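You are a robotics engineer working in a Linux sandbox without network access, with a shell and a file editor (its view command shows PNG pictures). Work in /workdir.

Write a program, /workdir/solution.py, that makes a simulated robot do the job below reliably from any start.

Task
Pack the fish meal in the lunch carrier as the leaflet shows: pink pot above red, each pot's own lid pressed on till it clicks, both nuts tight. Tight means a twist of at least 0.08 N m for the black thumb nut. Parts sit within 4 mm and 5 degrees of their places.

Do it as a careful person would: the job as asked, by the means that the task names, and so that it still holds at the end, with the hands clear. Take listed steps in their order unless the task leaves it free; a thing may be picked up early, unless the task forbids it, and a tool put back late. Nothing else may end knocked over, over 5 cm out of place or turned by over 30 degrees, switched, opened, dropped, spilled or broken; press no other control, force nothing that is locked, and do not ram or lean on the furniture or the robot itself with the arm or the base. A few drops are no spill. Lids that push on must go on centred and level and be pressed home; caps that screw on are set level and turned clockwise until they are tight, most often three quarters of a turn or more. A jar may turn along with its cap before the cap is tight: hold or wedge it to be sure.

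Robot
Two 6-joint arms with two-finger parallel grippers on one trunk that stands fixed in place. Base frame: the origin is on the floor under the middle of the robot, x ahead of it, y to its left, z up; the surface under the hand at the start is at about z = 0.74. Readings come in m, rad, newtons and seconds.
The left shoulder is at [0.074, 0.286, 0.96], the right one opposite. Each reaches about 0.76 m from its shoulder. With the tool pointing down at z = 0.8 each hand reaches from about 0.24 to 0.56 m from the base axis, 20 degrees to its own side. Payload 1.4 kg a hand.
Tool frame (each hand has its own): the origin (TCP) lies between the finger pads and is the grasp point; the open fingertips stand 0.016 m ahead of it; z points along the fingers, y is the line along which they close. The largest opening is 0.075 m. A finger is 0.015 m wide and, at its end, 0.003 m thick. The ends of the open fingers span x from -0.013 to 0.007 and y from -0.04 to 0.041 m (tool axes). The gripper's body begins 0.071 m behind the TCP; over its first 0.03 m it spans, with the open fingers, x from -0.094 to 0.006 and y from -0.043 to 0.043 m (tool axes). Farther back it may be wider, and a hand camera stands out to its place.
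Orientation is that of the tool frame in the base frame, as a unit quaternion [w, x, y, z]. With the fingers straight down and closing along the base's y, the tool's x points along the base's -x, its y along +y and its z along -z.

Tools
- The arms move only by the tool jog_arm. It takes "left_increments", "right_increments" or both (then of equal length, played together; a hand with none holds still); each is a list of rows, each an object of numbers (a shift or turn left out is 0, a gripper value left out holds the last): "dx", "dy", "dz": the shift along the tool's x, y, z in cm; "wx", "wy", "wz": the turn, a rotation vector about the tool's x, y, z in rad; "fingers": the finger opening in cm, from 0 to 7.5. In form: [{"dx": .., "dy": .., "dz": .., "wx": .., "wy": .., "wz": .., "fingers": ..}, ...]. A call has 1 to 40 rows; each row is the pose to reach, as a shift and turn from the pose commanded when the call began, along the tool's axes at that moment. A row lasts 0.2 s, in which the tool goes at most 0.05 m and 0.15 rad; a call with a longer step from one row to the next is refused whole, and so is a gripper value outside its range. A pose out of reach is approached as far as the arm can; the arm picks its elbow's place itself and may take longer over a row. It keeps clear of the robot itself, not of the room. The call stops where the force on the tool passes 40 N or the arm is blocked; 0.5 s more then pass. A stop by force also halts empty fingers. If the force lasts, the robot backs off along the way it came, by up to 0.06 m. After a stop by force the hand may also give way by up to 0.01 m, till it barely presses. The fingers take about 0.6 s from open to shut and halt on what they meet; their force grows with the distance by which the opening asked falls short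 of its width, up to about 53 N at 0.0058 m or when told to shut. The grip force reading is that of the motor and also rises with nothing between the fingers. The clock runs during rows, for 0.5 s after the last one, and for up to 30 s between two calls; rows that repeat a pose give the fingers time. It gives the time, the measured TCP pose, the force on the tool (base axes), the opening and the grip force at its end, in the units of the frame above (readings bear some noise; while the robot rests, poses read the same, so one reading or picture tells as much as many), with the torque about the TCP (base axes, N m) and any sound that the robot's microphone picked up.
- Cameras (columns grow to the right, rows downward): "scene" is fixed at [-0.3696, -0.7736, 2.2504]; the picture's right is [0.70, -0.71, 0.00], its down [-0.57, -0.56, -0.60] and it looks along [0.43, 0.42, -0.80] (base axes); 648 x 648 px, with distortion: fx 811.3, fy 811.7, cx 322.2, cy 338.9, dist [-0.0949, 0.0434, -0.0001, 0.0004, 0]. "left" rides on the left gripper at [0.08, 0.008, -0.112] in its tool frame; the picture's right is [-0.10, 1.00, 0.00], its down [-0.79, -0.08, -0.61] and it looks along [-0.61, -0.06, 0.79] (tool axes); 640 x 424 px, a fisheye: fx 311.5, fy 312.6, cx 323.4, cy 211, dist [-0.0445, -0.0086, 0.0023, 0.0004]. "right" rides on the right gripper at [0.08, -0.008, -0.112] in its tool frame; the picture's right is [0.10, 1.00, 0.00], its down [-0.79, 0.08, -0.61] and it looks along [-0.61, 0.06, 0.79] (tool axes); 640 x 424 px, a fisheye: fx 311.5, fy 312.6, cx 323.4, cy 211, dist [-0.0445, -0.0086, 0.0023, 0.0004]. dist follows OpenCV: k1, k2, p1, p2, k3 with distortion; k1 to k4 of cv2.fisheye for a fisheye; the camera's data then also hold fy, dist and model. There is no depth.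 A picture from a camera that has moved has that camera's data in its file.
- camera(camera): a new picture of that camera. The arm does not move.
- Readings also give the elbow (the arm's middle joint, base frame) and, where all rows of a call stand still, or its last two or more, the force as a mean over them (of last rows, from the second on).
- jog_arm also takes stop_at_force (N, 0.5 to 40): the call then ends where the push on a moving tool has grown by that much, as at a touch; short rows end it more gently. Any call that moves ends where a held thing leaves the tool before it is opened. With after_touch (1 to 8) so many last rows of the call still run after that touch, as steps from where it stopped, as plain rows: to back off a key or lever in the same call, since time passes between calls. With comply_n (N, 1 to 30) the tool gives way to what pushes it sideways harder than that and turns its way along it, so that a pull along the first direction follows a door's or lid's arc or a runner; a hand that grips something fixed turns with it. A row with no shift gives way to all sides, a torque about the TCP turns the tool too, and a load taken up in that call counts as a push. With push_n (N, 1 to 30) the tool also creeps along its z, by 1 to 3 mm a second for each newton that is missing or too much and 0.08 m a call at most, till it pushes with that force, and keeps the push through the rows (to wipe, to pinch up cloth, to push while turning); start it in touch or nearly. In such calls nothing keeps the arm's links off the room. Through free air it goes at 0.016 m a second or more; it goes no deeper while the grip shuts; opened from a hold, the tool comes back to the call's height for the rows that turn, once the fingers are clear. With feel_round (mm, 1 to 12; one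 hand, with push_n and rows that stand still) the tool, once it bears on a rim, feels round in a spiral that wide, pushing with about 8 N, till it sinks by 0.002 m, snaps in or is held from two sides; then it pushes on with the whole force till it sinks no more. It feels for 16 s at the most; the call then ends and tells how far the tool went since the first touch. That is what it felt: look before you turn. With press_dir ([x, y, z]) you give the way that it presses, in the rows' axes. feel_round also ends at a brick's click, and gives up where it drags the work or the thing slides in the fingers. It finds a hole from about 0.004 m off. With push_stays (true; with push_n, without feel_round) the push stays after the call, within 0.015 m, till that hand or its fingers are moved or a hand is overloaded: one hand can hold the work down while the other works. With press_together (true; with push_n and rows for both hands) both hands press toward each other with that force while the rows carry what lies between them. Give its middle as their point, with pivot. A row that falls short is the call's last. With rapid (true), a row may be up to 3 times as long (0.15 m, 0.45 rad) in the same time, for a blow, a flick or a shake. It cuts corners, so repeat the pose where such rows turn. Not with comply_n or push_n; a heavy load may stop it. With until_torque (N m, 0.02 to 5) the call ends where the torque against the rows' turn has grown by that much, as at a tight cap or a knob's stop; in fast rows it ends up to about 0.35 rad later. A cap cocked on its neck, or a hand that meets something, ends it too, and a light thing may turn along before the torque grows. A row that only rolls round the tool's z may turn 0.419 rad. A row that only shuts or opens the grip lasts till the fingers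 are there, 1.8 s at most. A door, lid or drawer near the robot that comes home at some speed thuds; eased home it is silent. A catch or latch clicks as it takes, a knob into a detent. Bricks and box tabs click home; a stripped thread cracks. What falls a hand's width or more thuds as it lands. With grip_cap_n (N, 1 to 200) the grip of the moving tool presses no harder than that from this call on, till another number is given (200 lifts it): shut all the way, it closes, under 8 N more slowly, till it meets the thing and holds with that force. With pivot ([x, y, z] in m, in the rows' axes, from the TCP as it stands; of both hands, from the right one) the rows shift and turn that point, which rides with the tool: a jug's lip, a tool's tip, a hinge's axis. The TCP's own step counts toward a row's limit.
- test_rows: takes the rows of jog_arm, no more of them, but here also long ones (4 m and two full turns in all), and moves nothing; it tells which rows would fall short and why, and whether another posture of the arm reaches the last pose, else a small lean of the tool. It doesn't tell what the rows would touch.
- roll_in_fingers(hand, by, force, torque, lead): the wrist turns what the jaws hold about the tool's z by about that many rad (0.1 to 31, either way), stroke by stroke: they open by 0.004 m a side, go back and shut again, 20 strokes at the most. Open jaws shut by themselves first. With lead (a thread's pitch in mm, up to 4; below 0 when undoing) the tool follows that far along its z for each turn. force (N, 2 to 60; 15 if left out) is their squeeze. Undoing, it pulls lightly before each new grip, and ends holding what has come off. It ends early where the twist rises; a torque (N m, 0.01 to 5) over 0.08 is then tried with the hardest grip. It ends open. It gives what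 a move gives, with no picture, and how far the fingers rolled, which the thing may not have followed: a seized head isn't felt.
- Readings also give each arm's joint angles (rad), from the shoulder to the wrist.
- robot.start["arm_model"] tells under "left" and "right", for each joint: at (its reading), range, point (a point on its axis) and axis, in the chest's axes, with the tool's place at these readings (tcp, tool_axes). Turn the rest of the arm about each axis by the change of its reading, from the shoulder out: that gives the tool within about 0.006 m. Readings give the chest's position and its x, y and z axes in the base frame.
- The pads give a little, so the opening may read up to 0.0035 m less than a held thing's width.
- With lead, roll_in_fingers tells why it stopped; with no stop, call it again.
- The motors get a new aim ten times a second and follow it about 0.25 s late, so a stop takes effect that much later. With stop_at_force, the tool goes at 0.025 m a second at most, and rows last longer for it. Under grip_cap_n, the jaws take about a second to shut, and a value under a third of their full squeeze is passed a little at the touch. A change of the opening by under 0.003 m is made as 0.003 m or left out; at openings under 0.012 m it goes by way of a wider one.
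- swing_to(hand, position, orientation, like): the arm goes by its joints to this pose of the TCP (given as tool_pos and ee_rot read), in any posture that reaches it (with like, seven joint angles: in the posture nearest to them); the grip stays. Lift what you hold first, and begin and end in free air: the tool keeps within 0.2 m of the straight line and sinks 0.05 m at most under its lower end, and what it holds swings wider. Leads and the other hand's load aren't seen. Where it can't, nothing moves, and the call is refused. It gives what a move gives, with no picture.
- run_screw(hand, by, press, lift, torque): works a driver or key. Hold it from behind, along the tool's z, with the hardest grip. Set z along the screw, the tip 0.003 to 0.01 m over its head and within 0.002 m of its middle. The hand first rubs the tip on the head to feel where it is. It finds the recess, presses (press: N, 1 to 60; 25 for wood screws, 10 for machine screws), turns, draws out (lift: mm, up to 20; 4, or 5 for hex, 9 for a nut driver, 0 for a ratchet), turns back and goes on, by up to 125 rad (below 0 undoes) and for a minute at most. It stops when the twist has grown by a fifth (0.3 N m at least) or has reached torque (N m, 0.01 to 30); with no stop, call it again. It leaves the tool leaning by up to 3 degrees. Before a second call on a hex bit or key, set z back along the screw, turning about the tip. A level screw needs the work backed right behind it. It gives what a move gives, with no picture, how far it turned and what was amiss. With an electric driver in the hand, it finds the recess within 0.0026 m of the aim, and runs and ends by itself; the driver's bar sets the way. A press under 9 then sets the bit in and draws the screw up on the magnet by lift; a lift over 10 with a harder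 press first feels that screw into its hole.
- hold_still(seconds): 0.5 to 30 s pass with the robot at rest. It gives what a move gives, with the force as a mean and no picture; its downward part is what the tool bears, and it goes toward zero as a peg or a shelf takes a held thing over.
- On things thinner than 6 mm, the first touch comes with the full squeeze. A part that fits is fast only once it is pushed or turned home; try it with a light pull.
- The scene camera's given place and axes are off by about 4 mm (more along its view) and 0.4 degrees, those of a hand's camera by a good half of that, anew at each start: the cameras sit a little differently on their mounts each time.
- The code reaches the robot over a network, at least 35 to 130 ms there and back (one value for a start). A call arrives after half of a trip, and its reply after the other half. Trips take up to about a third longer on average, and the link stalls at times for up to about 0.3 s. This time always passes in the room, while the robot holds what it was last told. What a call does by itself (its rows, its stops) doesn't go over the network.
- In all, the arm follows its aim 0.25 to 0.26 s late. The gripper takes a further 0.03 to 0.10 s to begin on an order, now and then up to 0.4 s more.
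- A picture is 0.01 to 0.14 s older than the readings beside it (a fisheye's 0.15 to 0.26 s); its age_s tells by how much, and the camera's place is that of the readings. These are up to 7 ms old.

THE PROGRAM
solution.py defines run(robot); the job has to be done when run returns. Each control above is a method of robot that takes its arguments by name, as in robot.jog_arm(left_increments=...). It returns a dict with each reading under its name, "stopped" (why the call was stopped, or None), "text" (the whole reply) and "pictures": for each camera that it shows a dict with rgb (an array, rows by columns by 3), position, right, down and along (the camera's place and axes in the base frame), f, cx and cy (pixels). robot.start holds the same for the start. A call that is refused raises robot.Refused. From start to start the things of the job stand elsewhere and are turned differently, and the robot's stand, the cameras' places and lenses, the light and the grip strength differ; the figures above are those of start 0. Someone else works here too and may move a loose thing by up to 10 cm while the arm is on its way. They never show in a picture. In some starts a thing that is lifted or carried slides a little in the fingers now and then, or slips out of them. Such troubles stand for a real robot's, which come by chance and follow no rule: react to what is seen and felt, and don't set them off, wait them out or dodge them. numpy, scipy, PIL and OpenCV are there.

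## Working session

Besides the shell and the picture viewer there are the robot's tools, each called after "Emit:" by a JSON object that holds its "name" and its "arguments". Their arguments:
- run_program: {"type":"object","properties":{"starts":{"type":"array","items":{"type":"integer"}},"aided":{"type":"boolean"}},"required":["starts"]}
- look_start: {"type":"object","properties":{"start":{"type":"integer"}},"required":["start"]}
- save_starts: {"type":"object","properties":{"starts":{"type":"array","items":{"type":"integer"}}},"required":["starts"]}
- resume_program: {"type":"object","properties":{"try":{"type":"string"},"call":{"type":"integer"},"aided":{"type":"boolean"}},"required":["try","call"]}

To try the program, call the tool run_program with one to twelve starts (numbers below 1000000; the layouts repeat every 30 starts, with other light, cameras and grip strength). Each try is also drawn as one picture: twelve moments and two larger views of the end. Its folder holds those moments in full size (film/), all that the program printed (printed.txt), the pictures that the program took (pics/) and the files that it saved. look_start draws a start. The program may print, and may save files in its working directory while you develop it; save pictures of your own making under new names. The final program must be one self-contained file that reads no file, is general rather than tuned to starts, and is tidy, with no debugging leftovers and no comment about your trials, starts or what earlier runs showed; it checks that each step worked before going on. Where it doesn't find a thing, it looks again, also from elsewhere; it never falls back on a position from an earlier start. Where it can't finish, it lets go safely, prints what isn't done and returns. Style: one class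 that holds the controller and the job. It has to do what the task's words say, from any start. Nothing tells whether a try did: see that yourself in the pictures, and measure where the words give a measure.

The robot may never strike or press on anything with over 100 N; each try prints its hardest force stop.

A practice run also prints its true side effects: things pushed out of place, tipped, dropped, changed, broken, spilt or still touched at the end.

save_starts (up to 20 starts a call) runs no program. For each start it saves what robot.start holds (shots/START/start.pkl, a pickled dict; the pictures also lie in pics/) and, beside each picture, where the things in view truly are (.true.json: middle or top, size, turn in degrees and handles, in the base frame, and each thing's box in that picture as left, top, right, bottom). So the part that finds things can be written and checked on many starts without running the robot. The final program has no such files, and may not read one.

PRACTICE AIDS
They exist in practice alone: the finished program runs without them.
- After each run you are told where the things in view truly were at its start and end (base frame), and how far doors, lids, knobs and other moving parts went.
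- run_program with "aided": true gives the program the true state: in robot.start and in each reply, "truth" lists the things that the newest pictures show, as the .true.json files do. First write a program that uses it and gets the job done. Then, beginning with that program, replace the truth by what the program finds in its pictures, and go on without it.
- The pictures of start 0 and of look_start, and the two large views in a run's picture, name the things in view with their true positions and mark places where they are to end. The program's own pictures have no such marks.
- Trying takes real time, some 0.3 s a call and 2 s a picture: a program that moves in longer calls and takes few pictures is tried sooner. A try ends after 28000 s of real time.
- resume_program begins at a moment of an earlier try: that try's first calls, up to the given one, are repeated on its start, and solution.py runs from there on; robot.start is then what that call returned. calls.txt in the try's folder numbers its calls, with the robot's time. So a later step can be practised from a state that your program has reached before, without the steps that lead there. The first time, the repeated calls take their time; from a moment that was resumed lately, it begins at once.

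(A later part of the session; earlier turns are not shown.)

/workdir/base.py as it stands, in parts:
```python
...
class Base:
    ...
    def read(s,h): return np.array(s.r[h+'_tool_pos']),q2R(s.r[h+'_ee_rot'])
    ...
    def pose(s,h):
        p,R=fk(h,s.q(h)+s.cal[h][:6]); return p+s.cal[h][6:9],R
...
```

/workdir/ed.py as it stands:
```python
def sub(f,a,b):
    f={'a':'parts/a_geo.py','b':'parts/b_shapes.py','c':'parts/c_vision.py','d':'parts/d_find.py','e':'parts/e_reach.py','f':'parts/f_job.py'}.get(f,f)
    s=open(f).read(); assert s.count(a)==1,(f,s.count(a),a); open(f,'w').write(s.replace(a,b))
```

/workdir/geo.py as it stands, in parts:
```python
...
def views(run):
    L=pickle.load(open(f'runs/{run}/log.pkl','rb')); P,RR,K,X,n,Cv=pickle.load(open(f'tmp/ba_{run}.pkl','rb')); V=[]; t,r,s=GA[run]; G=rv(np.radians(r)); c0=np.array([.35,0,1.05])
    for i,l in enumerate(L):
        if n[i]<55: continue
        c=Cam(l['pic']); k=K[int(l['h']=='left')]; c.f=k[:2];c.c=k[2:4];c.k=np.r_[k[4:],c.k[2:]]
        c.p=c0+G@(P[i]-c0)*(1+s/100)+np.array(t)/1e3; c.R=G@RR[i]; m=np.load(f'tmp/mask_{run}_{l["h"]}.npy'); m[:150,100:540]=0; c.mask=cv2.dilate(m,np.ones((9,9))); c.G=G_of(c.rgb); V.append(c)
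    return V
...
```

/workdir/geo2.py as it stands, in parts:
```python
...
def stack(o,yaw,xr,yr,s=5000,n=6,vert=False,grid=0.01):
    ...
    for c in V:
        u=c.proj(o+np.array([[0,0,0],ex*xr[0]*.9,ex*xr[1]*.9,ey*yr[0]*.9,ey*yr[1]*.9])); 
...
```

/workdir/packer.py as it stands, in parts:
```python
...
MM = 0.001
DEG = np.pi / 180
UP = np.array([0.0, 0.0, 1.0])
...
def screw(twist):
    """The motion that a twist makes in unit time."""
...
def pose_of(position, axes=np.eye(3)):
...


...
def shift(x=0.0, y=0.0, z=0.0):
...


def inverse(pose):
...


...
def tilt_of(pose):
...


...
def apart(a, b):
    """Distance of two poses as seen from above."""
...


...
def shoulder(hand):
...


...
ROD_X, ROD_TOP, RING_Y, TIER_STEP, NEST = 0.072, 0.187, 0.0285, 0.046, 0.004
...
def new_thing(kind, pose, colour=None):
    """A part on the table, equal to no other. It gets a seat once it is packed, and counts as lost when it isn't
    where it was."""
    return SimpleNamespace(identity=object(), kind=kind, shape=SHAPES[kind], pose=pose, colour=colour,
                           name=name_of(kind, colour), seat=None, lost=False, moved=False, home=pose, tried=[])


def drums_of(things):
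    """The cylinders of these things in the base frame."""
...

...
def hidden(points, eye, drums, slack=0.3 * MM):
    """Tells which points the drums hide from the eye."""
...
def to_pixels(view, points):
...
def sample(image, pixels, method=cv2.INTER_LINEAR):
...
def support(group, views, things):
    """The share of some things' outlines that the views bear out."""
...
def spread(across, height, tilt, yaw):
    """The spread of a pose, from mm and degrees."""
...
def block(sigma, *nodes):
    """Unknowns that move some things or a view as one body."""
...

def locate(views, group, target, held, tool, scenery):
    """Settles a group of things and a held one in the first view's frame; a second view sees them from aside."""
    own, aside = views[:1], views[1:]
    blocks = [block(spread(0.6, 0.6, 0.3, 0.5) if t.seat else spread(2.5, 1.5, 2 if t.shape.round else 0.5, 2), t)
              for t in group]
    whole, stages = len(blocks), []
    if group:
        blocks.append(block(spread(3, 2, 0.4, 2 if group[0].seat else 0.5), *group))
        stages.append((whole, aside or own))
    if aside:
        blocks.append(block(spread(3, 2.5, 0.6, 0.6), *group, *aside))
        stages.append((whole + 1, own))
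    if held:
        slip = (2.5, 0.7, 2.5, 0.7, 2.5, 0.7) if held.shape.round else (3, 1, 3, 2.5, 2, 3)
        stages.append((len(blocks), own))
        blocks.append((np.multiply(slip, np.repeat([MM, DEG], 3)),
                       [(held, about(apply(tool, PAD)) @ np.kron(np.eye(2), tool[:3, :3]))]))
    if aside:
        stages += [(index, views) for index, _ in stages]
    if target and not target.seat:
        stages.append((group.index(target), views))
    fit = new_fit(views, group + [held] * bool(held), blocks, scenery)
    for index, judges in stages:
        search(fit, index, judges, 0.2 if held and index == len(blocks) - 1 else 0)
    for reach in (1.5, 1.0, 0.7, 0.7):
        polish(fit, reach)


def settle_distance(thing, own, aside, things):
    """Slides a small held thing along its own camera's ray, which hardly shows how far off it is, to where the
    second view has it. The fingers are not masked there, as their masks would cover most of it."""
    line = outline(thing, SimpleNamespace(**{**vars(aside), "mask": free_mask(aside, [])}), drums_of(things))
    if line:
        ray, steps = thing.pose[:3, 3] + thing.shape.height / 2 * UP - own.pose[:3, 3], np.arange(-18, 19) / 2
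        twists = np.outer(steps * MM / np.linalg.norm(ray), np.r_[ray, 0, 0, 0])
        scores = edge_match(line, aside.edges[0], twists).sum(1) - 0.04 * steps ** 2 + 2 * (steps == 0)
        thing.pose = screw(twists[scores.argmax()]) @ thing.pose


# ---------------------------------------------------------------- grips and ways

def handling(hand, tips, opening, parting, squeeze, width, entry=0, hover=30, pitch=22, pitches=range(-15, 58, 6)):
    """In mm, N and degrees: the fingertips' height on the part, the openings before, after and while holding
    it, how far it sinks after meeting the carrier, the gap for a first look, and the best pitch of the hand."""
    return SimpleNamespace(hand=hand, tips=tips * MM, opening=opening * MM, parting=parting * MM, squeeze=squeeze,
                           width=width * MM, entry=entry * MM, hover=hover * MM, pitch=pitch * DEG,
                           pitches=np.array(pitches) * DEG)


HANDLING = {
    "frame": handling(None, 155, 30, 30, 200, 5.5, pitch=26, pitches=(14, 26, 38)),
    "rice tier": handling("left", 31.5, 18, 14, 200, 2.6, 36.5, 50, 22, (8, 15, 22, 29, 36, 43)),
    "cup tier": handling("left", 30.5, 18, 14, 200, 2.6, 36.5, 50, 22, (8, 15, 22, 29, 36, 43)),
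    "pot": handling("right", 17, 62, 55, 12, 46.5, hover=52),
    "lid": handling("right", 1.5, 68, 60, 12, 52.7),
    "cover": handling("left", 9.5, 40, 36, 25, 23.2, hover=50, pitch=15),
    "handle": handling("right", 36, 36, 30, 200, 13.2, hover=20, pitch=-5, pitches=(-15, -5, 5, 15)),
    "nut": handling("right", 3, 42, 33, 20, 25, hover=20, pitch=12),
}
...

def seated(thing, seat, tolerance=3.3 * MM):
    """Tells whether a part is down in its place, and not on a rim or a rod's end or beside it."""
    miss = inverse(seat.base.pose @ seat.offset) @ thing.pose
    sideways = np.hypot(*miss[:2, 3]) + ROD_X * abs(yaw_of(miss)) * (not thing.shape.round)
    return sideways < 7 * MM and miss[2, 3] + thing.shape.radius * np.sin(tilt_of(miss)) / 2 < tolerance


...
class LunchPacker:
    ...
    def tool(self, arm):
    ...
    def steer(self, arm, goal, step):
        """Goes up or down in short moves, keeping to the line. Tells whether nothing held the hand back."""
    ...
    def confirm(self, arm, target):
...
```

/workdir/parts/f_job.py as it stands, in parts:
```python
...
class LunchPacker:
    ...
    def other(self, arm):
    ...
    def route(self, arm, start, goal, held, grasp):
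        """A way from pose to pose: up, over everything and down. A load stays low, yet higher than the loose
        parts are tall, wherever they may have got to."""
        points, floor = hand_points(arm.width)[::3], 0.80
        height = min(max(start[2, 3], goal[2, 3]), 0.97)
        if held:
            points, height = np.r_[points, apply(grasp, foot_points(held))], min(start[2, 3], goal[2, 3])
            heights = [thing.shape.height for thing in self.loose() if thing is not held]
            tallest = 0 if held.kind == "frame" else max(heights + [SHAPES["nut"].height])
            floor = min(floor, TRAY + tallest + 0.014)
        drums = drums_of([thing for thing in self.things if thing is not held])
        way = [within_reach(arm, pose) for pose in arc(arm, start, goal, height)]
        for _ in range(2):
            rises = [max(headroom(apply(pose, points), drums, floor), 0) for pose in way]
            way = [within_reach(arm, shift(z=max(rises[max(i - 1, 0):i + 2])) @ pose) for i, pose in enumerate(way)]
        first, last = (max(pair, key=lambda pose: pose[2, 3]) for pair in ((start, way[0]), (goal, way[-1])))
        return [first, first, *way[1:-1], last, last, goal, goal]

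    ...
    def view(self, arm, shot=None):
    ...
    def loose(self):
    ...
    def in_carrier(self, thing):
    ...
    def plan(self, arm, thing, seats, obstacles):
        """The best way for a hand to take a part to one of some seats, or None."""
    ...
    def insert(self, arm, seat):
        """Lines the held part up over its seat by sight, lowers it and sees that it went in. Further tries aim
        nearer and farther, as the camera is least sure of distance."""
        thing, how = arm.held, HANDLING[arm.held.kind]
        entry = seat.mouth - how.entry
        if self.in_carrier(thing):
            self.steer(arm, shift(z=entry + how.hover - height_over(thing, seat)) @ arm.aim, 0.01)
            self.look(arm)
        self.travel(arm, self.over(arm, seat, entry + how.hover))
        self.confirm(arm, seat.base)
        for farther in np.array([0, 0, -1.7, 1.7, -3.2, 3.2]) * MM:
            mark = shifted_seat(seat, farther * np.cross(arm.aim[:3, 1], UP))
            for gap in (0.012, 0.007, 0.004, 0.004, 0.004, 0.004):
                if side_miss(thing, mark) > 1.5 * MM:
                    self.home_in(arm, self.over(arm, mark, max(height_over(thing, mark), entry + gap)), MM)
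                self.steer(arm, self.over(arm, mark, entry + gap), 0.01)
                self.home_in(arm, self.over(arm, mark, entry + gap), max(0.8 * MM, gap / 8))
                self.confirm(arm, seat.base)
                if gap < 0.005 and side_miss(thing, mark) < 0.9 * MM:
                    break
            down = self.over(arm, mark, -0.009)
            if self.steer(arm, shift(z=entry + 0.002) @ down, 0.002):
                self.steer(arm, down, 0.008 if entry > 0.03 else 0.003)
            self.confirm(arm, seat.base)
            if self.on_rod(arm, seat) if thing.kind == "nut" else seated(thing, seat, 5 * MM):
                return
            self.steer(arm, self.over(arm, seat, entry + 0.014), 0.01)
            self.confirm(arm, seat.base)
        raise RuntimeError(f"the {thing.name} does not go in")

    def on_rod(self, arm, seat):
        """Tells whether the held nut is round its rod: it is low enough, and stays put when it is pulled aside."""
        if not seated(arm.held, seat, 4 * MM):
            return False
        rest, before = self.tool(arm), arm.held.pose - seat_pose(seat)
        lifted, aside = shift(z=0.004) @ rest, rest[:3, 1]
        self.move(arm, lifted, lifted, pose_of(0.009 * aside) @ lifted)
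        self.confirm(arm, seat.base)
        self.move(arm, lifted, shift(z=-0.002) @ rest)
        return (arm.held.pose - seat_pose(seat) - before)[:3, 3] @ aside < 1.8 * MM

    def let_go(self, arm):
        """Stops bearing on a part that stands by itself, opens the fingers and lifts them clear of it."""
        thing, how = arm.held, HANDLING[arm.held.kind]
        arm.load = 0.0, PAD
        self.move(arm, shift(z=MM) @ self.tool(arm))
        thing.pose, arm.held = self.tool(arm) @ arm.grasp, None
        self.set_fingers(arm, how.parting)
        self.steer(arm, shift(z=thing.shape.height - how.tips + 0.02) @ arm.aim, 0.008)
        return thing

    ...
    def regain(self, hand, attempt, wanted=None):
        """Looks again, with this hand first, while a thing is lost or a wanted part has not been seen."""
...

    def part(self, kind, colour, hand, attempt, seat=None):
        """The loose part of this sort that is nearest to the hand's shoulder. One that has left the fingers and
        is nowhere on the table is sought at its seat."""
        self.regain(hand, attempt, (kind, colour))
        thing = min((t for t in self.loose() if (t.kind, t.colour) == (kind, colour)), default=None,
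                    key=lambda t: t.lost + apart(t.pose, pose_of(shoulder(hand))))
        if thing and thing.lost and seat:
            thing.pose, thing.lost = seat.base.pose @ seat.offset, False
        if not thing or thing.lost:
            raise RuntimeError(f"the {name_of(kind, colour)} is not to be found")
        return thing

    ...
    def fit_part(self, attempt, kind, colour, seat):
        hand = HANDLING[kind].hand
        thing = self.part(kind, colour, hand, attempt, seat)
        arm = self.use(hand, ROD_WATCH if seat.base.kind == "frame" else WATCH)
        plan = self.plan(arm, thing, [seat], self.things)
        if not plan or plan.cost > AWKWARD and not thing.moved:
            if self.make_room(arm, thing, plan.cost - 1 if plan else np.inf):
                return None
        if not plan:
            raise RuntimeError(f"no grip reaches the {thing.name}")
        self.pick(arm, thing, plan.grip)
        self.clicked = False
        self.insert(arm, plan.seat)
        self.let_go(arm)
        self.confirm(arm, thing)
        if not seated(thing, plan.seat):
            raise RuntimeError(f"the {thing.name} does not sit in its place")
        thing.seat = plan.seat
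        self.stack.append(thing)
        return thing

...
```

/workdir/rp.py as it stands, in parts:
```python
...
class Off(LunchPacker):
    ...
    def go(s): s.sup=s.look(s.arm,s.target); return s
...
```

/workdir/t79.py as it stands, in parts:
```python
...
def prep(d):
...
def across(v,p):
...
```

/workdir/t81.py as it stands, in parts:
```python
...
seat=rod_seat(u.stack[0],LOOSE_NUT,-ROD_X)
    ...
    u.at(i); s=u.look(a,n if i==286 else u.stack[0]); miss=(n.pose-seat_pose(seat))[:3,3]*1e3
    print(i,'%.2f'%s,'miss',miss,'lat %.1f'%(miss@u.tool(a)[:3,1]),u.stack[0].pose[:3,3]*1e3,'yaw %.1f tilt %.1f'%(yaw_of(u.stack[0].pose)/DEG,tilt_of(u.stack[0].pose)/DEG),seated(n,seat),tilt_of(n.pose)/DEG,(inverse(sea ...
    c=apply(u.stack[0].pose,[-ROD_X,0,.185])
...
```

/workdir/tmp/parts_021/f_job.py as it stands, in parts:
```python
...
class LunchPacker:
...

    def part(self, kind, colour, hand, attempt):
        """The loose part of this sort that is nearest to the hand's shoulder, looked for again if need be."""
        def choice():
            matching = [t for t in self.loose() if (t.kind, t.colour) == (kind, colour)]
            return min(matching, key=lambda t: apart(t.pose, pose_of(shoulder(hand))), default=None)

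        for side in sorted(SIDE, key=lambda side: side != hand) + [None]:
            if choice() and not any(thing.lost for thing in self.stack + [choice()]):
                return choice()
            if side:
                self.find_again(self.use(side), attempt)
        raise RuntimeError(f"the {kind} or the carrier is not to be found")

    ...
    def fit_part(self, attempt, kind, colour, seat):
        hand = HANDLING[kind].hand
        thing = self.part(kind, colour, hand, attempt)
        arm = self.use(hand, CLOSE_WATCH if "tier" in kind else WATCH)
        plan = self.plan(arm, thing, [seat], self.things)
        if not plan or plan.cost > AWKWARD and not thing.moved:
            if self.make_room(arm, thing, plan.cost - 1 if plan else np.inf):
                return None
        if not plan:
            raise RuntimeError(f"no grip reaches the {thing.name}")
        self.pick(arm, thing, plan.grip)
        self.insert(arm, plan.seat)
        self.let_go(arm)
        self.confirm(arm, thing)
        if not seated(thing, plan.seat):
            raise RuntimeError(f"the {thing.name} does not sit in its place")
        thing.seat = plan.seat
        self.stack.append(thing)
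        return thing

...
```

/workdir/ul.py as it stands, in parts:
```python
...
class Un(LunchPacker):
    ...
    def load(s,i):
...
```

```bash
cd /workdir && cat > t83.py <<'E'
from t79 import *
r=sum([pickle.load(open(f'tmp/seq{p}.pkl','rb')) for p in (0,1)],[]); out=[]
for d in D:
    e=prep(d)
    if e.tag[2]==3 and e.true is not None:
        z=np.array([x[4] for x in r if x[:2]==e.tag[:2]]); z=z[np.isfinite(z)]
        if len(z): out.append((round(np.degrees(np.arcsin(-e.tool[2,0]))),e.tag[0][9:],e.tag[1],len(z),round(z.min(),1),round(z.max(),1)))
for o in sorted(out): print(*o,end=' | ')
E
python3 t83.py
```

```text
10 31 1 5 -1.7 -0.1 | 13 33 2 5 -1.2 1.0 | 15 15 1 8 -0.2 1.0 | 16 34 1 12 -2.7 1.4 | 16 35 1 5 -0.6 1.6 | 17 15 2 8 -2.7 0.3 | 17 33 1 7 -0.4 0.1 | 17 35 2 5 -1.6 0.5 | 17 43 1 12 -0.9 0.9 | 17 62 1 12 -0.9 0.3 | 18 30 1 5 -0.9 0.8 | 21 14 2 8 -1.8 1.8 | 21 16 2 11 -0.6 1.2 | 21 46 1 6 -0.2 0.8 | 22 17 1 7 -0.6 1.2 | 22 19 1 7 0.2 1.8 | 22 34 2 6 -1.9 0.7 | 22 36 2 5 0.2 0.9 | 22 37 2 12 -6.1 -1.0 | 22 38 2 5 -0.2 0.7 | 22 41 1 6 -0.7 0.0 | 22 41 2 5 0.0 0.8 | 22 43 2 12 -2.3 1.0 | 22 46 2 5 -0.2 1.3 | 22 47 1 5 -0.5 0.1 | 23 30 2 8 -2.8 1.6 | 24 31 2 6 -1.1 0.9 | 24 38 1 6 -0.9 1.0 | 25 14 1 5 0.5 2.1 | 25 19 2 7 -1.5 -0.1 | 27 37 1 12 -0.9 3.8 | 27 69 1 7 0.0 1.5 | 28 18 2 7 -1.6 0.0 | 32 62 2 8 -1.0 0.2 | 33 16 1 11 -2.0 -0.3 | 33 17 2 7 -0.6 0.3 | 33 18 1 7 -0.1 1.4 | 34 36 1 6 -0.5 0.7 | 34 47 2 5 -1.0 -0.4 | 39 69 2 5 -0.2 1.0 | 
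```

```bash
cd /workdir && cat > t84.py <<'E'
"""variants of the stack fit for held nuts"""
import sys
from t79 import *
from ul import Un
import packer as P
part=int(sys.argv[1]); modes=sys.argv[2:]
src=open('parts/d_find.py').read(); src=src[src.index('def locate'):src.index('def settle_distance')]
def variant(mode):
    s=src
    if mode[0] in 'AC':
        a,h,t,y={'A':(1,.8,2,.8),'C':(.9,.5,1.2,.7)}[mode[0]]
        s=s.replace("    whole, stages",f"    hi=[i for i,t in enumerate(group) if t.kind=='handle'][0]; blocks[hi]=block(spread({a},{h},{t},{y}),group[hi])\n    whole, stages")
        if mode[1:]=='s': s=s.replace("    if target and not","    stages.append((hi,views)); stages+=[(whole,views),(whole+1,views)]\n    if target and not")
    if mode=='B':
        s=s.replace("    own, aside = ","    scenery=scenery+[t for t in group if t.kind=='handle']; group=[t for t in group if t.kind!='handle']\n    own, aside = ")
    exec(s,P.__dict__)
for mode in modes:
    variant(mode); res=[]
    for d in [d for d in D if d[3] and d[0][2] in (3,4)][part::2]:
        o=Off(d[0][0],d[0][3]); o.go(); a=o.arms['right']
        e=prep((d[0],pickle.dumps((o.things,o.stack,a.held,o.tool(a))),o.views,o.T)); t=e.true-e.top; u=across(o.views[0],e.top)
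        H=[t for t in o.stack if t.kind=='handle'][0]; th=[t for t in o.T if 'handle' in t['name']]
        res.append((d[0],t@u/MM,t@np.cross(UP,u)/MM,t[2]/MM,tilt_of(inverse(e.F.pose)@H.pose)/DEG,th[0]['tilt'] if th else -1))
    pickle.dump(res,open(f'tmp/var_{mode}_{part}.pkl','wb'))
E
cat > t85.py <<'E'
import sys,pickle,numpy as np
np.set_printoptions(precision=2,suppress=True)
for m in sys.argv[1:]:
    r=sum([pickle.load(open(f'tmp/var_{m}_{p}.pkl','rb')) for p in (0,1)],[]); a=np.array([x[1:] for x in r]); a[:,2]-=np.median(a[:,2])
    print(m,len(a),'rms',np.sqrt((a[:,:3]**2).mean(0)),'max',abs(a[:,:3]).max(0),[(x[0][0][9:],*x[0][1:3],*[round(float(v),1) for v in y]) for x,y in zip(r,a) if abs(y[:3]).max()>2.6 or y[4]>1])
E
time (python3 t84.py 0 O As B & python3 t84.py 1 O As B; wait); python3 t85.py O As B
```

```text
O 82 rms [1.05 1.28 0.86] max [4.29 3.69 2.86] [('37', 1, 3, 0.0, 0.9, -0.3, 0.5, 3.0), ('37', 2, 3, 2.3, -1.1, -2.0, 0.5, 3.0), ('33', 2, 3, 2.7, 0.6, -0.8, 0.5, 0.0), ('36', 1, 3, -1.0, 2.8, 0.8, 0.1, 0.0), ('30', 2, 4, -1.6, 3.7, -2.5, 0.2, 0.0), ('34', 1, 4, -0.2, 2.8, -1.5, 0.4, 0.0), ('37', 1, 4, -0.7, -2.9, 2.9, 0.3, 3.0), ('37', 2, 4, 4.3, -0.6, -1.0, 0.3, 3.0)]
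As 82 rms [1.06 1.19 0.81] max [4.29 2.83 2.48] [('37', 1, 3, -0.0, 0.4, -0.2, 2.2, 3.0), ('37', 2, 3, 2.4, -1.0, -1.8, 1.9, 3.0), ('33', 2, 3, 2.8, 0.6, -0.9, 0.9, 0.0), ('36', 1, 3, -0.9, 2.8, 0.9, 1.0, 0.0), ('34', 1, 4, 0.3, 2.8, -1.5, 0.8, 0.0), ('37', 1, 4, -0.7, -2.4, 2.5, 2.0, 3.0), ('37', 2, 4, 4.3, -0.8, -0.8, 2.0, 3.0), ('43', 1, 4, -2.7, 0.4, 0.0, 0.4, 0.0)]
B 82 rms [0.82 1.1  0.85] max [2.73 2.99 2.96] [('37', 1, 3, 0.2, 0.2, -0.3, 0.6, 3.0), ('37', 2, 3, -0.8, 0.4, -0.5, 0.4, 3.0), ('35', 2, 3, 2.7, -1.2, 0.0, 1.0, 0.0), ('36', 1, 3, -0.9, 3.0, 0.9, 0.5, 0.0), ('14', 2, 4, 1.1, 2.8, -1.6, 1.2, 0.0), ('31', 1, 4, 0.6, 0.8, -3.0, 0.9, 0.0), ('37', 1, 4, -0.0, 0.1, 0.6, 0.5, 3.0), ('37', 2, 4, 0.7, 0.8, -0.1, 0.5, 3.0)]
real	3m40.200s
user	7m14.521s
sys	0m2.099s
```

```bash
cd /workdir && cat ed.py build.sh && python3 - <<'E'
from ed import sub
sub('d','''        thing.pose = screw(twists[scores.argmax()]) @ thing.pose
''','''        thing.pose = screw(twists[scores.argmax()]) @ thing.pose


def settle_rod(stack, nut, view, things):
    """Slides the carrier across a view to where that shows the flanks of the rod's end under a held nut."""
    top = min((stack[0].pose @ shift(x, 0, ROD_TOP) for x in (ROD_X, -ROD_X)), key=lambda top: apart(top, nut.pose))
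    eye, axis = view.pose[:3, 3], top[:3, 3] - np.arange(1, 15, 0.5)[:, None] * MM * UP
    axis = axis[~hidden(axis, eye, drums_of([thing for thing in things if thing is not stack[0]]))]
    if len(axis) > 12:
        across = np.cross(top[:3, 3] - eye, UP)
        across *= MM / np.linalg.norm(across)
        columns, steps = np.arange(-48, 49) / 4, np.arange(-22, 23) / 4
        strip = sample(view.smooth, to_pixels(view, axis[:, None] + columns[:, None] * across), cv2.INTER_CUBIC)
        slope = np.linalg.norm(np.median(np.gradient(strip, axis=1), axis=0), axis=1)
        off = np.abs(columns - steps[:, None])
        pattern = np.exp(-2.5 * (off - 2.6) ** 2) + 0.2 * (off < 2.2) - 0.3 * ((off > 3.5) & (off < 6))
        scores = pattern @ (slope / (slope + 1)) - 0.04 * steps ** 2
        for thing in stack:
            thing.pose = pose_of(steps[scores.argmax()] * across) @ thing.pose
''')
sub('f','''        if held:
            if held.kind == "nut" and views[1:]:
                settle_distance(held, *views, self.things)
''','''        # The handle shows well how the carrier is turned, but it rocks on the cover's knob and has play on the rods.
        rocking = [thing for thing in group if thing.seat and thing.kind == "handle"]
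        if rocking:
            locate(views, [t for t in group if t not in rocking], target, held, self.tool(arm), scenery + rocking)
        if held:
            if held.kind == "nut" and views[1:]:
                settle_distance(held, *views, self.things)
                settle_rod(self.stack, held, views[0], self.things)
''')
sub('f','''            if self.on_rod(arm, seat) if thing.kind == "nut" else seated(thing, seat, 5 * MM):
''','''            if seated(thing, seat, how.held_gap):
''')
s=open('parts/f_job.py').read(); a=s.index('    def on_rod'); b=s.index('    def let_go'); open('parts/f_job.py','w').write(s[:a]+s[b:])
sub('f','''        if not seated(thing, plan.seat):
''','''        if not seated(thing, plan.seat, HANDLING[kind].free_gap):
''')
sub('e','''def seated(thing, seat, tolerance=3.3 * MM):''','''def seated(thing, seat, tolerance):''')
sub('e','''def handling(hand, tips, opening, parting, squeeze, width, entry=0, hover=30, pitch=22, pitches=range(-15, 58, 6)):
    """In mm, N and degrees: the fingertips' height on the part, the openings before, after and while holding
    it, how far it sinks after meeting the carrier, the gap for a first look, and the best pitch of the hand."""
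    return SimpleNamespace(hand=hand, tips=tips * MM, opening=opening * MM, parting=parting * MM, squeeze=squeeze,
                           width=width * MM, entry=entry * MM, hover=hover * MM, pitch=pitch * DEG,
                           pitches=np.array(pitches) * DEG)
''','''def handling(hand, tips, opening, parting, squeeze, width, entry=0, hover=30, pitch=22, pitches=range(-15, 58, 6),
             held_gap=5, free_gap=3.3):
    """In mm, N and degrees: the fingertips' height on the part, the openings before, after and while holding
    it, how far it sinks after meeting the carrier, the gap for a first look, the best pitch of the hand, and how
    far over its seat a seated part may seem to be, in the fingers and after them."""
    return SimpleNamespace(hand=hand, tips=tips * MM, opening=opening * MM, parting=parting * MM, squeeze=squeeze,
                           width=width * MM, entry=entry * MM, hover=hover * MM, pitch=pitch * DEG,
                           pitches=np.array(pitches) * DEG, held_gap=held_gap * MM, free_gap=free_gap * MM)
''')
sub('e','''hover=20, pitch=12),''','''hover=20, pitch=12, held_gap=4, free_gap=5),''')
sub('f','''        """The loose part of this sort that is nearest to the hand's shoulder. One that has left the fingers and
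        is nowhere on the table is sought at its seat."""
        self.regain(hand, attempt, (kind, colour))
        thing = min((t for t in self.loose() if (t.kind, t.colour) == (kind, colour)), default=None,
                    key=lambda t: t.lost + apart(t.pose, pose_of(shoulder(hand))))
        if thing and thing.lost and seat:
            thing.pose, thing.lost = seat.base.pose @ seat.offset, False
        if not thing or thing.lost:
''','''        """The loose part of this sort that is in the carrier already, or else nearest to the hand's shoulder. One
        that was on its way to a seat and is nowhere on the table is sought there once."""
        self.regain(hand, attempt, (kind, colour))
        things = [thing for thing in self.loose() if (thing.kind, thing.colour) == (kind, colour)]
        for thing in things:
            if thing.lost and thing.goal:
                thing.pose, thing.lost, thing.goal = thing.goal.base.pose @ thing.goal.offset, False, None
        thing = min((thing for thing in things if not thing.lost), default=None,
                    key=lambda thing: apart(thing.pose, pose_of(shoulder(hand))) - self.in_carrier(thing))
        if not thing:
''')
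sub('f','''    def part(self, kind, colour, hand, attempt, seat=None):''','''    def part(self, kind, colour, hand, attempt):''')
sub('f','''self.part(kind, colour, hand, attempt, seat)''','''self.part(kind, colour, hand, attempt)''')
sub('f','''        self.clicked = False
        self.insert''','''        self.clicked, thing.goal = False, plan.seat
        self.insert''')
sub('b','''    """A part on the table, equal to no other. It gets a seat once it is packed, and counts as lost when it isn't
    where it was."""''','''    """A part on the table, equal to no other. It has a goal while it is carried to the carrier and a seat once it
    is packed, and counts as lost when it isn't where it was."""''')
sub('b','''seat=None, lost=False, moved=False, home=pose, tried=[])''','''goal=None, seat=None, lost=False, moved=False, home=pose,
                           tried=[])''')
E
sh build.sh; sed -n '/def in_carrier/,/def restack/p;/def recover/,/def persist/p' parts/f_job.py
```

```text
def sub(f,a,b):
    f={'a':'parts/a_geo.py','b':'parts/b_shapes.py','c':'parts/c_vision.py','d':'parts/d_find.py','e':'parts/e_reach.py','f':'parts/f_job.py'}.get(f,f)
    s=open(f).read(); assert s.count(a)==1,(f,s.count(a),a); open(f,'w').write(s.replace(a,b))
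cd /workdir; cat parts/[a-z]_*.py > packer.py
    def in_carrier(self, thing):
        return bool(self.stack) and (bool(thing.seat) or apart(thing.pose, self.stack[0].pose) < 0.085)

    def restack(self):
    def recover(self, arm):
        """Frees a hand after a step went wrong: it puts back what it holds, or opens and rises."""
        thing = arm.held
        self.take_over(arm)
        if thing and self.holds(arm, thing):
            self.set_down(arm, new_seat(None, thing.home))
            return
        if thing:
            thing.lost = True
        arm.held, arm.load = None, (0.0, PAD)
        self.set_fingers(arm, min(arm.width + 0.008, 0.075))
        if arm.aim[2, 3] < 0.96:
            self.move(arm, within_reach(arm, shift(z=0.04) @ arm.aim), step=0.015)

    def persist(self, step, *arguments):
```

```bash
cd /workdir && python3 - <<'E'
from ed import sub
sub('f','''    def part(self, kind, colour, hand, attempt):''','''    def part(self, kind, colour, hand, attempt, seat=None):''')
sub('f','''        thing = self.part(kind, colour, hand, attempt)
''','''        thing = self.part(kind, colour, hand, attempt, seat)
''')
sub('f','''            if thing.lost and thing.goal:
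                thing.pose, thing.lost, thing.goal = thing.goal.base.pose @ thing.goal.offset, False, None
''','''            if thing.lost and seat and thing.goal is seat:
                thing.pose, thing.lost = seat.base.pose @ seat.offset, False
''')
sub('f','''that was on its way to a seat and is nowhere on the table is sought there once."""''','''that was on its way to the seat and is nowhere on the table is sought there."""''')
sub('f','''False, plan.seat
''','''False, seat
''')
sub('b','''It has a goal while it is carried to the carrier and a seat once it
    is packed, and counts as lost when it isn't where it was."""''','''Its goal is the seat that it was last carried to; it gets a seat
    once it is packed, and counts as lost when it isn't where it was."""''')
E
sh build.sh; cat > t86.py <<'E'
import sys
from t79 import *
part=int(sys.argv[1]); res=[]
for d in [d for d in D if d[3] and d[0][2] in (3,4)][part::2]:
    o=Off(d[0][0],d[0][3]); o.go(); a=o.arms['right']
    e=prep((d[0],pickle.dumps((o.things,o.stack,a.held,o.tool(a))),o.views,o.T)); t=e.true-e.top; u=across(o.views[0],e.top)
    th=[t for t in o.T if 'handle' in t['name']]
    res.append((d[0],t@u/MM,t@np.cross(UP,u)/MM,t[2]/MM,o.sup,th[0]['tilt'] if th else -1))
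pickle.dump(res,open(f'tmp/var_N_{part}.pkl','wb'))
E
time (python3 t86.py 0 & python3 t86.py 1; wait); python3 t85.py N; sed -i 's/seated(n,seat)/seated(n,seat,.005)/' t81.py; (python3 t81.py > tmp/b.txt; cp tmp/v.png tmp/v0.png; python3 t77.py 030_start74 342 360 1); cat tmp/b.txt
```

```text
N 82 rms [0.63 1.3  1.01] max [1.78 3.35 4.71] [('37', 1, 3, 0.4, 0.0, -0.6, 0.3, 3.0), ('37', 2, 3, -0.8, 0.2, -0.3, 0.3, 3.0), ('36', 2, 3, 0.5, -3.3, 4.7, 0.3, 0.0), ('34', 1, 4, 0.4, 3.0, -1.4, 0.4, 0.0), ('37', 1, 4, -0.4, -2.8, 2.8, 0.3, 3.0), ('37', 2, 4, 0.5, 1.2, -0.4, 0.3, 3.0), ('38', 2, 4, 0.5, -0.7, 3.1, 0.3, 0.0)]
342 0.22 miss [-0.3  -4.5  28.31] lat 1.4 [343.72   6.74 741.53] yaw -47.3 tilt 1.8
344 0.20 miss [ 2.18  1.72 20.01] lat -2.3 [345.24   3.97 742.26] yaw -48.3 tilt 1.1
346 0.22 miss [ 3.26  3.09 13.08] lat -3.6 [345.52   3.63 742.69] yaw -48.2 tilt 1.0
348 0.19 miss [ 5.92 -1.23 12.7 ] lat -5.5 [343.49   4.75 742.35] yaw -48.5 tilt 1.3
350 0.31 miss [ 2.84  0.95 12.12] lat -2.9 [345.61   4.04 742.64] yaw -47.3 tilt 0.3
352 0.20 miss [ 1.2   3.44 10.03] lat -1.8 [344.9    3.99 742.66] yaw -48.2 tilt 1.3
354 0.20 miss [ 5.06  0.43 11.82] lat -5.0 [344.83   3.91 743.03] yaw -48.3 tilt 1.5
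356 0.28 miss [ 5.03  0.38 10.16] lat -4.9 [345.58   3.53 741.26] yaw -47.7 tilt 0.7
358 0.22 miss [ 4.38 -0.52 21.8 ] lat -3.9 [345.06   2.95 742.  ] yaw -48.5 tilt 0.7
274 0.36 miss [ 3.3  -0.16 27.92] lat -3.1 [337.48  25.13 742.8 ] yaw -46.3 tilt 1.3 False 0.6948856739641738 [ 2.01  2.44 27.94]
276 0.34 miss [-0.57  0.66 18.86] lat 0.6 [338.6   25.19 742.47] yaw -46.5 tilt 0.9 False 0.2641830288942702 [-1.    0.15 18.84]
278 0.37 miss [-1.26 -0.07 13.37] lat 1.3 [338.58  23.97 743.69] yaw -46.8 tilt 0.5 False 0.051447386832455345 [-0.84 -0.95 13.37]
280 0.34 miss [-1.36 -0.03 13.23] lat 1.4 [339.62  22.28 742.34] yaw -46.8 tilt 0.5 False 0.4988189411696966 [-0.94 -0.98 13.23]
282 0.39 miss [ 0.23 -0.65  0.31] lat -0.1 [338.47  22.79 741.96] yaw -46.9 tilt 0.4 True 0.4025762622392324 [ 0.69 -0.3   0.32]
284 0.37 miss [ 0.55 -0.6   6.1 ] lat -0.4 [336.4   23.98 742.37] yaw -45.3 tilt 0.3 False 0.4558279101132975 [ 0.83 -0.05  6.1 ]
286 0.44 miss [ 1.84 -1.33  1.01] lat -1.5 [338.38  23.28 741.34] yaw -44.6 tilt 0.5 True 0.7502128093841707 [2.17 0.35 0.99]
real	1m59.164s
user	3m54.691s
sys	0m1.117s
```

View /workdir/tmp/v.png

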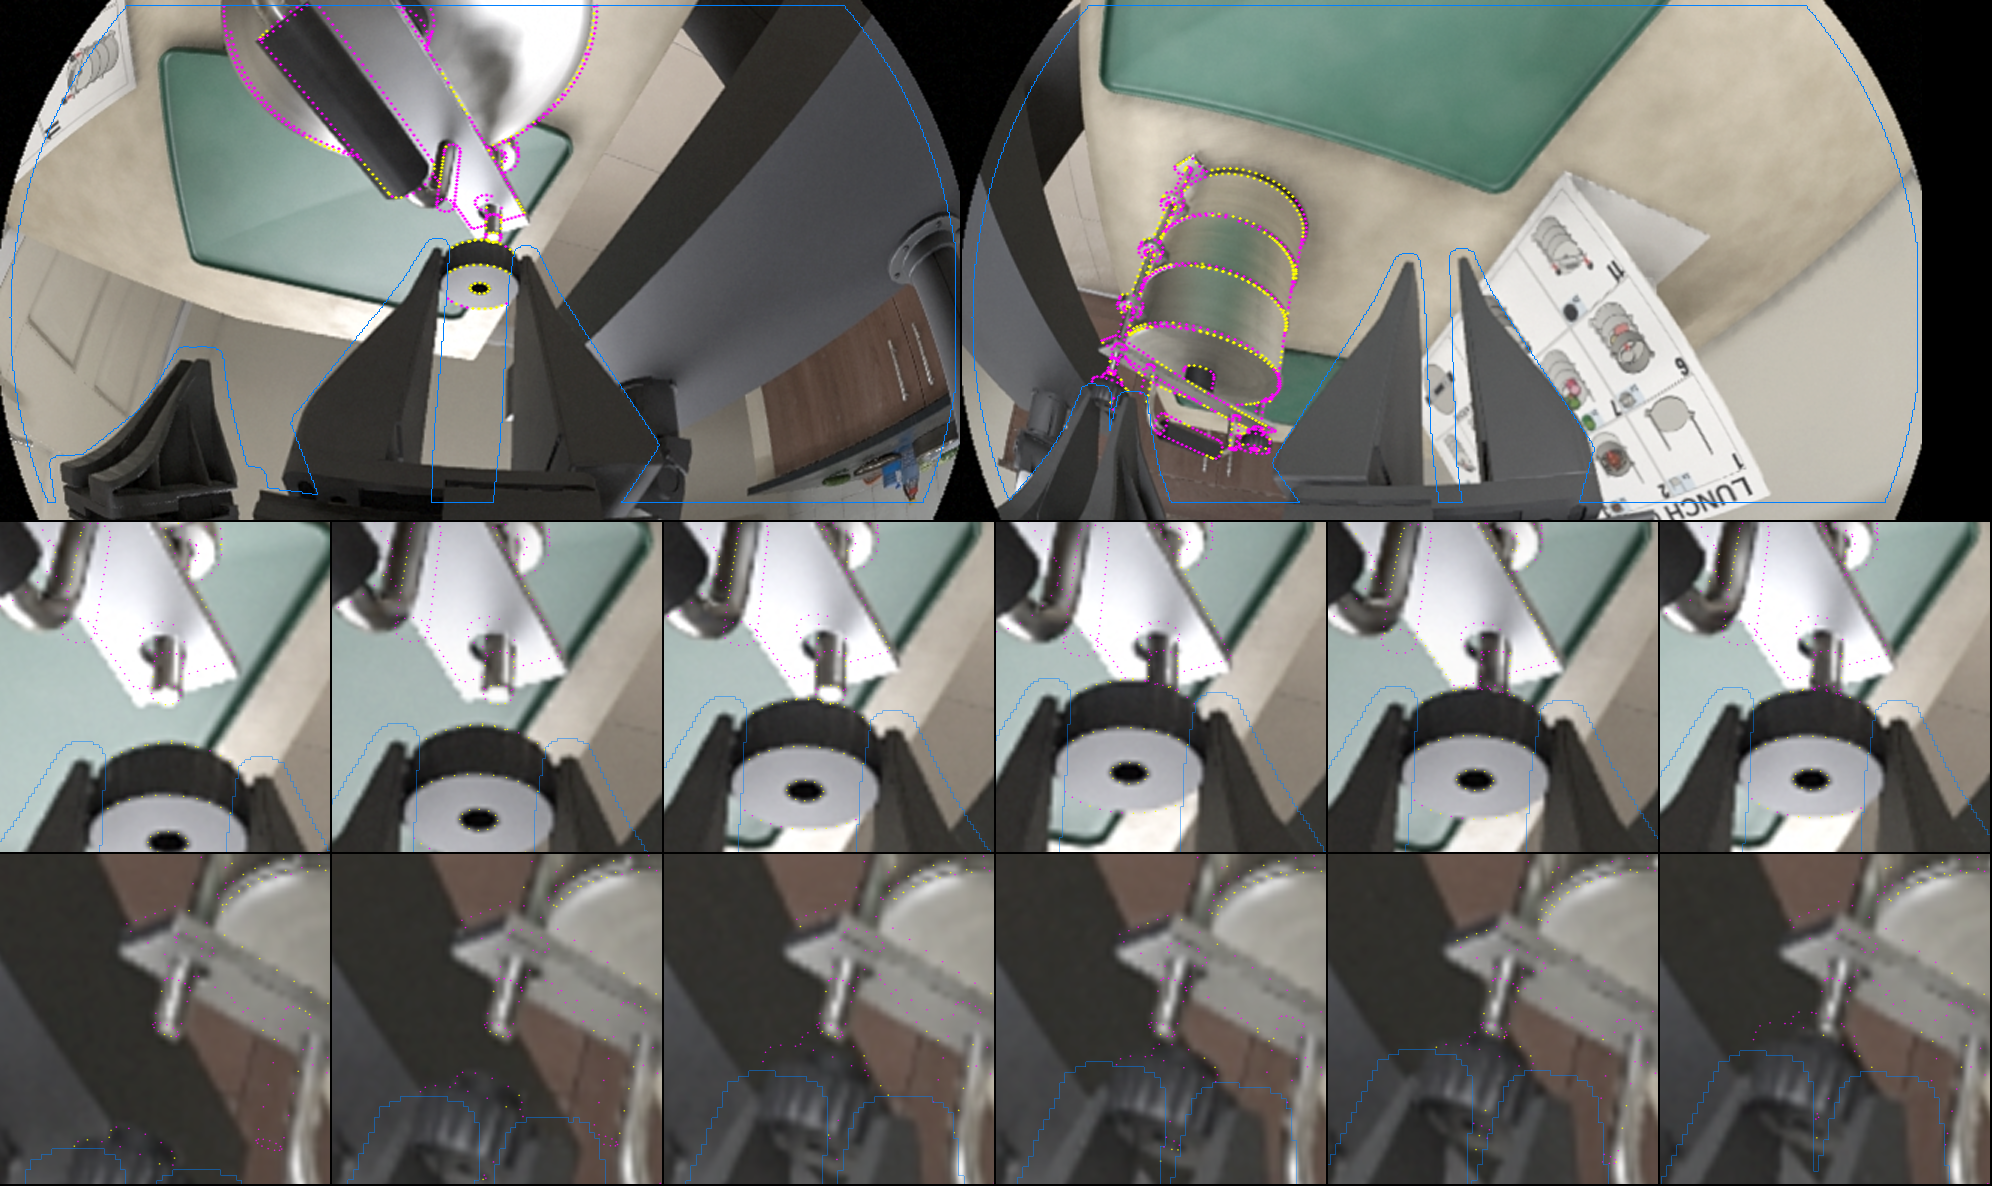

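```bash
cd /workdir && python3 - <<'E'
from ed import sub
sub('f','''        # The handle shows well how the carrier is turned, but it rocks on the cover's knob and has play on the rods.
        rocking = [thing for thing in group if thing.seat and thing.kind == "handle"]
        if rocking:
            locate(views, [t for t in group if t not in rocking], target, held, self.tool(arm), scenery + rocking)
''','''        shown = support(group if target and target.seat else [target or held], views, self.things)
''')
sub('f','''        return support(group if target and target.seat else [target or held], views, self.things)
''','''        return shown
''')
sub('f','''            group = self.stack + [target] * (not target.seat)
''','''            group = self.stack + [target] * (not target.seat)
            if held and held.kind == "nut":
                # The handle rocks on the cover's knob and has play on the rods, so it misleads about their ends.
                group = [thing for thing in group if thing.kind != "handle"]
''')
sub('f','''                self.steer(arm, shift(z=0.03) @ arm.aim, 0.008)
                return True
''','''                self.steer(arm, shift(z=0.03) @ arm.aim, 0.008)
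                self.confirm(arm, nut)
                return True
''')
E
sh build.sh; sed -i 's/in (3,4)/in (2,3,4)/' t86.py; time (python3 t86.py 0 & python3 t86.py 1; wait); python3 t85.py N; python3 -c "
import pickle,numpy as np
r=sum([pickle.load(open(f'tmp/var_N_{p}.pkl','rb')) for p in (0,1)],[]); print(np.percentile([x[4] for x in r],[0,5,50]))"; python3 t77.py 030_start74 342 360 1
```

```text
N 123 rms [0.68 1.09 0.88] max [2.08 2.99 3.46] [('31', 1, 2, 0.3, 1.6, -3.5, 0.3, 0.0), ('31', 1, 4, 0.3, 0.8, -3.0, 0.3, 0.0), ('37', 1, 2, -0.1, 1.0, 0.3, 0.4, 3.0), ('37', 1, 4, -0.3, 0.1, 0.6, 0.4, 3.0), ('37', 2, 3, -1.0, 0.4, -0.5, 0.4, 3.0), ('36', 1, 3, -0.9, 3.0, 0.9, 0.4, 0.0), ('36', 2, 2, 0.1, -1.9, 2.8, 0.4, 0.0), ('14', 2, 4, 1.3, 2.8, -1.6, 0.4, 0.0), ('37', 1, 3, 0.5, 0.2, -0.3, 0.4, 3.0), ('37', 2, 2, 0.0, 0.1, -0.3, 0.4, 3.0), ('37', 2, 4, 0.5, 0.8, -0.1, 0.4, 3.0)]
[0.29416369 0.30395927 0.35908193]
342 0.35 miss [-0.37 -4.53 28.31] lat 1.5 [343.4    4.73 741.87] yaw -47.4 tilt 1.5
344 0.36 miss [ 1.99  2.01 20.07] lat -2.1 [345.46   2.71 742.16] yaw -48.4 tilt 0.7
346 0.35 miss [ 3.63  1.07 15.19] lat -3.5 [347.02   2.77 742.34] yaw -47.6 tilt 0.4
348 0.34 miss [ 5.32  1.11 13.2 ] lat -5.3 [346.63   3.12 741.61] yaw -47.4 tilt 0.5
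350 0.34 miss [ 1.96  2.91 12.87] lat -2.4 [347.01   3.25 741.45] yaw -47.3 tilt 0.3
352 0.35 miss [ 1.41  3.12 12.81] lat -1.9 [347.59   2.21 741.58] yaw -47.3 tilt 0.4
354 0.34 miss [ 4.22  2.39 13.  ] lat -4.5 [348.61   2.43 741.62] yaw -47.5 tilt 0.5
356 0.34 miss [5.01 0.44 9.95] lat -4.9 [345.69   2.23 741.46] yaw -48.6 tilt 0.2
358 0.34 miss [ 4.41  0.88 22.3 ] lat -4.2 [346.78   2.75 741.41] yaw -47.5 tilt 0.5
real	1m31.413s
user	2m58.642s
sys	0m0.976s
```

```bash
cd /workdir && head -30 mock.py; cat t60.py | head -20; time timeout 500 python3 mock.py 0 | tail -8; python3 t60.py
```

```text
"""kinematic mock: checks planner and flow on the true layouts (dev)"""
import sys,time,pickle,vis
from dv import *
import packer as P
class Robot:
    class Refused(Exception): pass
    def __init__(s,start):
        s.start=pickle.load(open(f'shots/{start}/start.pkl','rb')); s.cmd={h:pose_of(s.start[h+'_tool_pos'],Rotation.from_quat(np.roll(s.start[h+'_ee_rot'],-1)).as_matrix()) for h in SIDE}; s.w={h:.075 for h in SIDE}; s.t=0; s.n=0; s.path=[]
    def rep(s,text=''):
        r={'stopped':None,'text':text}; s.n+=1
        for h in SIDE: r[h+'_tool_pos']=s.cmd[h][:3,3]; r[h+'_ee_rot']=np.roll(Rotation.from_matrix(s.cmd[h][:3,:3]).as_quat(),1); r[h+'_gripper_width']=s.w[h]
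        return r
    def swing_to(s,hand,position,orientation): s.cmd[hand]=pose_of(position,Rotation.from_quat(np.roll(orientation,-1)).as_matrix()); return s.rep()
    def test_rows(s,**k):
        assert len(list(k.values())[0])<=40; return {'text':'every row is in reach'}
    def jog_arm(s,grip_cap_n=None,**k):
        (key,rows),=k.items(); h=key.split('_')[0]; assert 0<len(rows)<=40; o=last=s.cmd[h]
        for r in rows:
            p=o@pose_of([r[a]/100 for a in('dx','dy','dz')],Rotation.from_rotvec([r[a] for a in('wx','wy','wz')]).as_matrix())
            assert np.linalg.norm(p[:3,3]-last[:3,3])<.05 and np.linalg.norm(rotvec(p@inverse(last)))<.15,'long row'
            last=p; s.path.append((h,p))
            if 'fingers' in r: s.w[h]=max(r['fingers']/100,s.expect)
        s.cmd[h]=last; s.t+=.2*len(rows)+.6; return s.rep('snap' if s.snap else '')
    expect=0; snap=False
P.JOINT_STIFFNESS[:]=1e9
class M(LunchPacker):
    def explore(s,attempt):
        for h in SIDE: s.survey(s.use(h),0)
        s.things=[from_truth(t) for t in vis.truth(s.st) if known(t)]
        y=[t for t in s.things if t.kind=='frame'][0].pose[1,3]
import ast,re,collections
src=open('packer.py').read(); tree=ast.parse(src)
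names=[]
for n in ast.walk(tree):
    if isinstance(n,(ast.FunctionDef,ast.ClassDef)): names.append(n.name)
for n in tree.body:
    if isinstance(n,ast.Assign): names+=[x.id for t in n.targets for x in ast.walk(t) if isinstance(x,ast.Name)]
    if isinstance(n,(ast.Import,ast.ImportFrom)): names+=[a.asname or a.name for a in n.names]
used=collections.Counter([n.id for n in ast.walk(tree) if isinstance(n,ast.Name) and isinstance(n.ctx,ast.Load)]+[n.attr for n in ast.walk(tree) if isinstance(n,ast.Attribute) and isinstance(n.ctx,ast.Load)])
print('unused',[n for n in names if not used[n]])
kw={k.arg for n in ast.walk(tree) if isinstance(n,ast.Call) and getattr(n.func,'id','')=='SimpleNamespace' for k in n.keywords}|{n.attr for n in ast.walk(tree) if isinstance(n,ast.Attribute) and isinstance(n.ctx,ast.Store)}
attrs={n.attr for n in ast.walk(tree) if isinstance(n,ast.Attribute) and isinstance(n.ctx,ast.Load)}
print('unread fields',kw-attrs)
for f in ast.walk(tree):
    if isinstance(f,ast.FunctionDef):
        st={n.id for n in ast.walk(f) if isinstance(n,ast.Name) and isinstance(n.ctx,ast.Store)}|{a.arg for a in f.args.args}
        ld={n.id for n in ast.walk(f) if isinstance(n,ast.Name) and isinstance(n.ctx,ast.Load)}
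        if st-ld-{'_','self'}: print(f.name,st-ld)
print('long',[i+1 for i,l in enumerate(src.split('\n')) if len(l)>120], 'longest funcs',sorted([(f.end_lineno-f.lineno,f.name) for f in ast.walk(tree) if isinstance(f,ast.FunctionDef)])[-6:])
  cover        left [0.35 0.28]  cost 0.0 pitch  15 hd   -2 ->  -47  room 20 17 slack 0.69 0.63 0.4s
  handle      right [ 0.32 -0.23]  cost 1.5 pitch  -5 hd   91 ->  133  room 20 20 slack 0.51 0.64 0.2s
  black nut   right [ 0.34 -0.38]  cost 1.2 pitch  21 hd  -59 ->  113  room 12 10 slack 0.62 0.45 0.8s
  strokes [0.29 0.05] left 18 [ -2. -92.] room 9 slack 0.46
  black nut   right [ 0.37 -0.3 ]  cost 1.1 pitch  21 hd   -2 ->  -17  room 20 10 slack 0.65 0.48 0.7s
  strokes [ 0.39 -0.05] left 24 [-17. -77.] room 7 slack 0.43
The lunch carrier is packed.
  calls 1394 sim 1840 looks 204 cpu 18
unused ['__init__']
unread fields {None, 'identity'}
long [] longest funcs [(28, 'pick'), (28, 'press_lid'), (29, 'plan'), (33, 'search'), (37, 'curves_of'), (46, 'tighten_nut')]
real	0m18.597s
user	0m18.671s
sys	0m0.088s
```

```bash
cd /workdir && cp packer.py solution.py && cp -r parts tmp/parts_031
```

```text
(no output)
```

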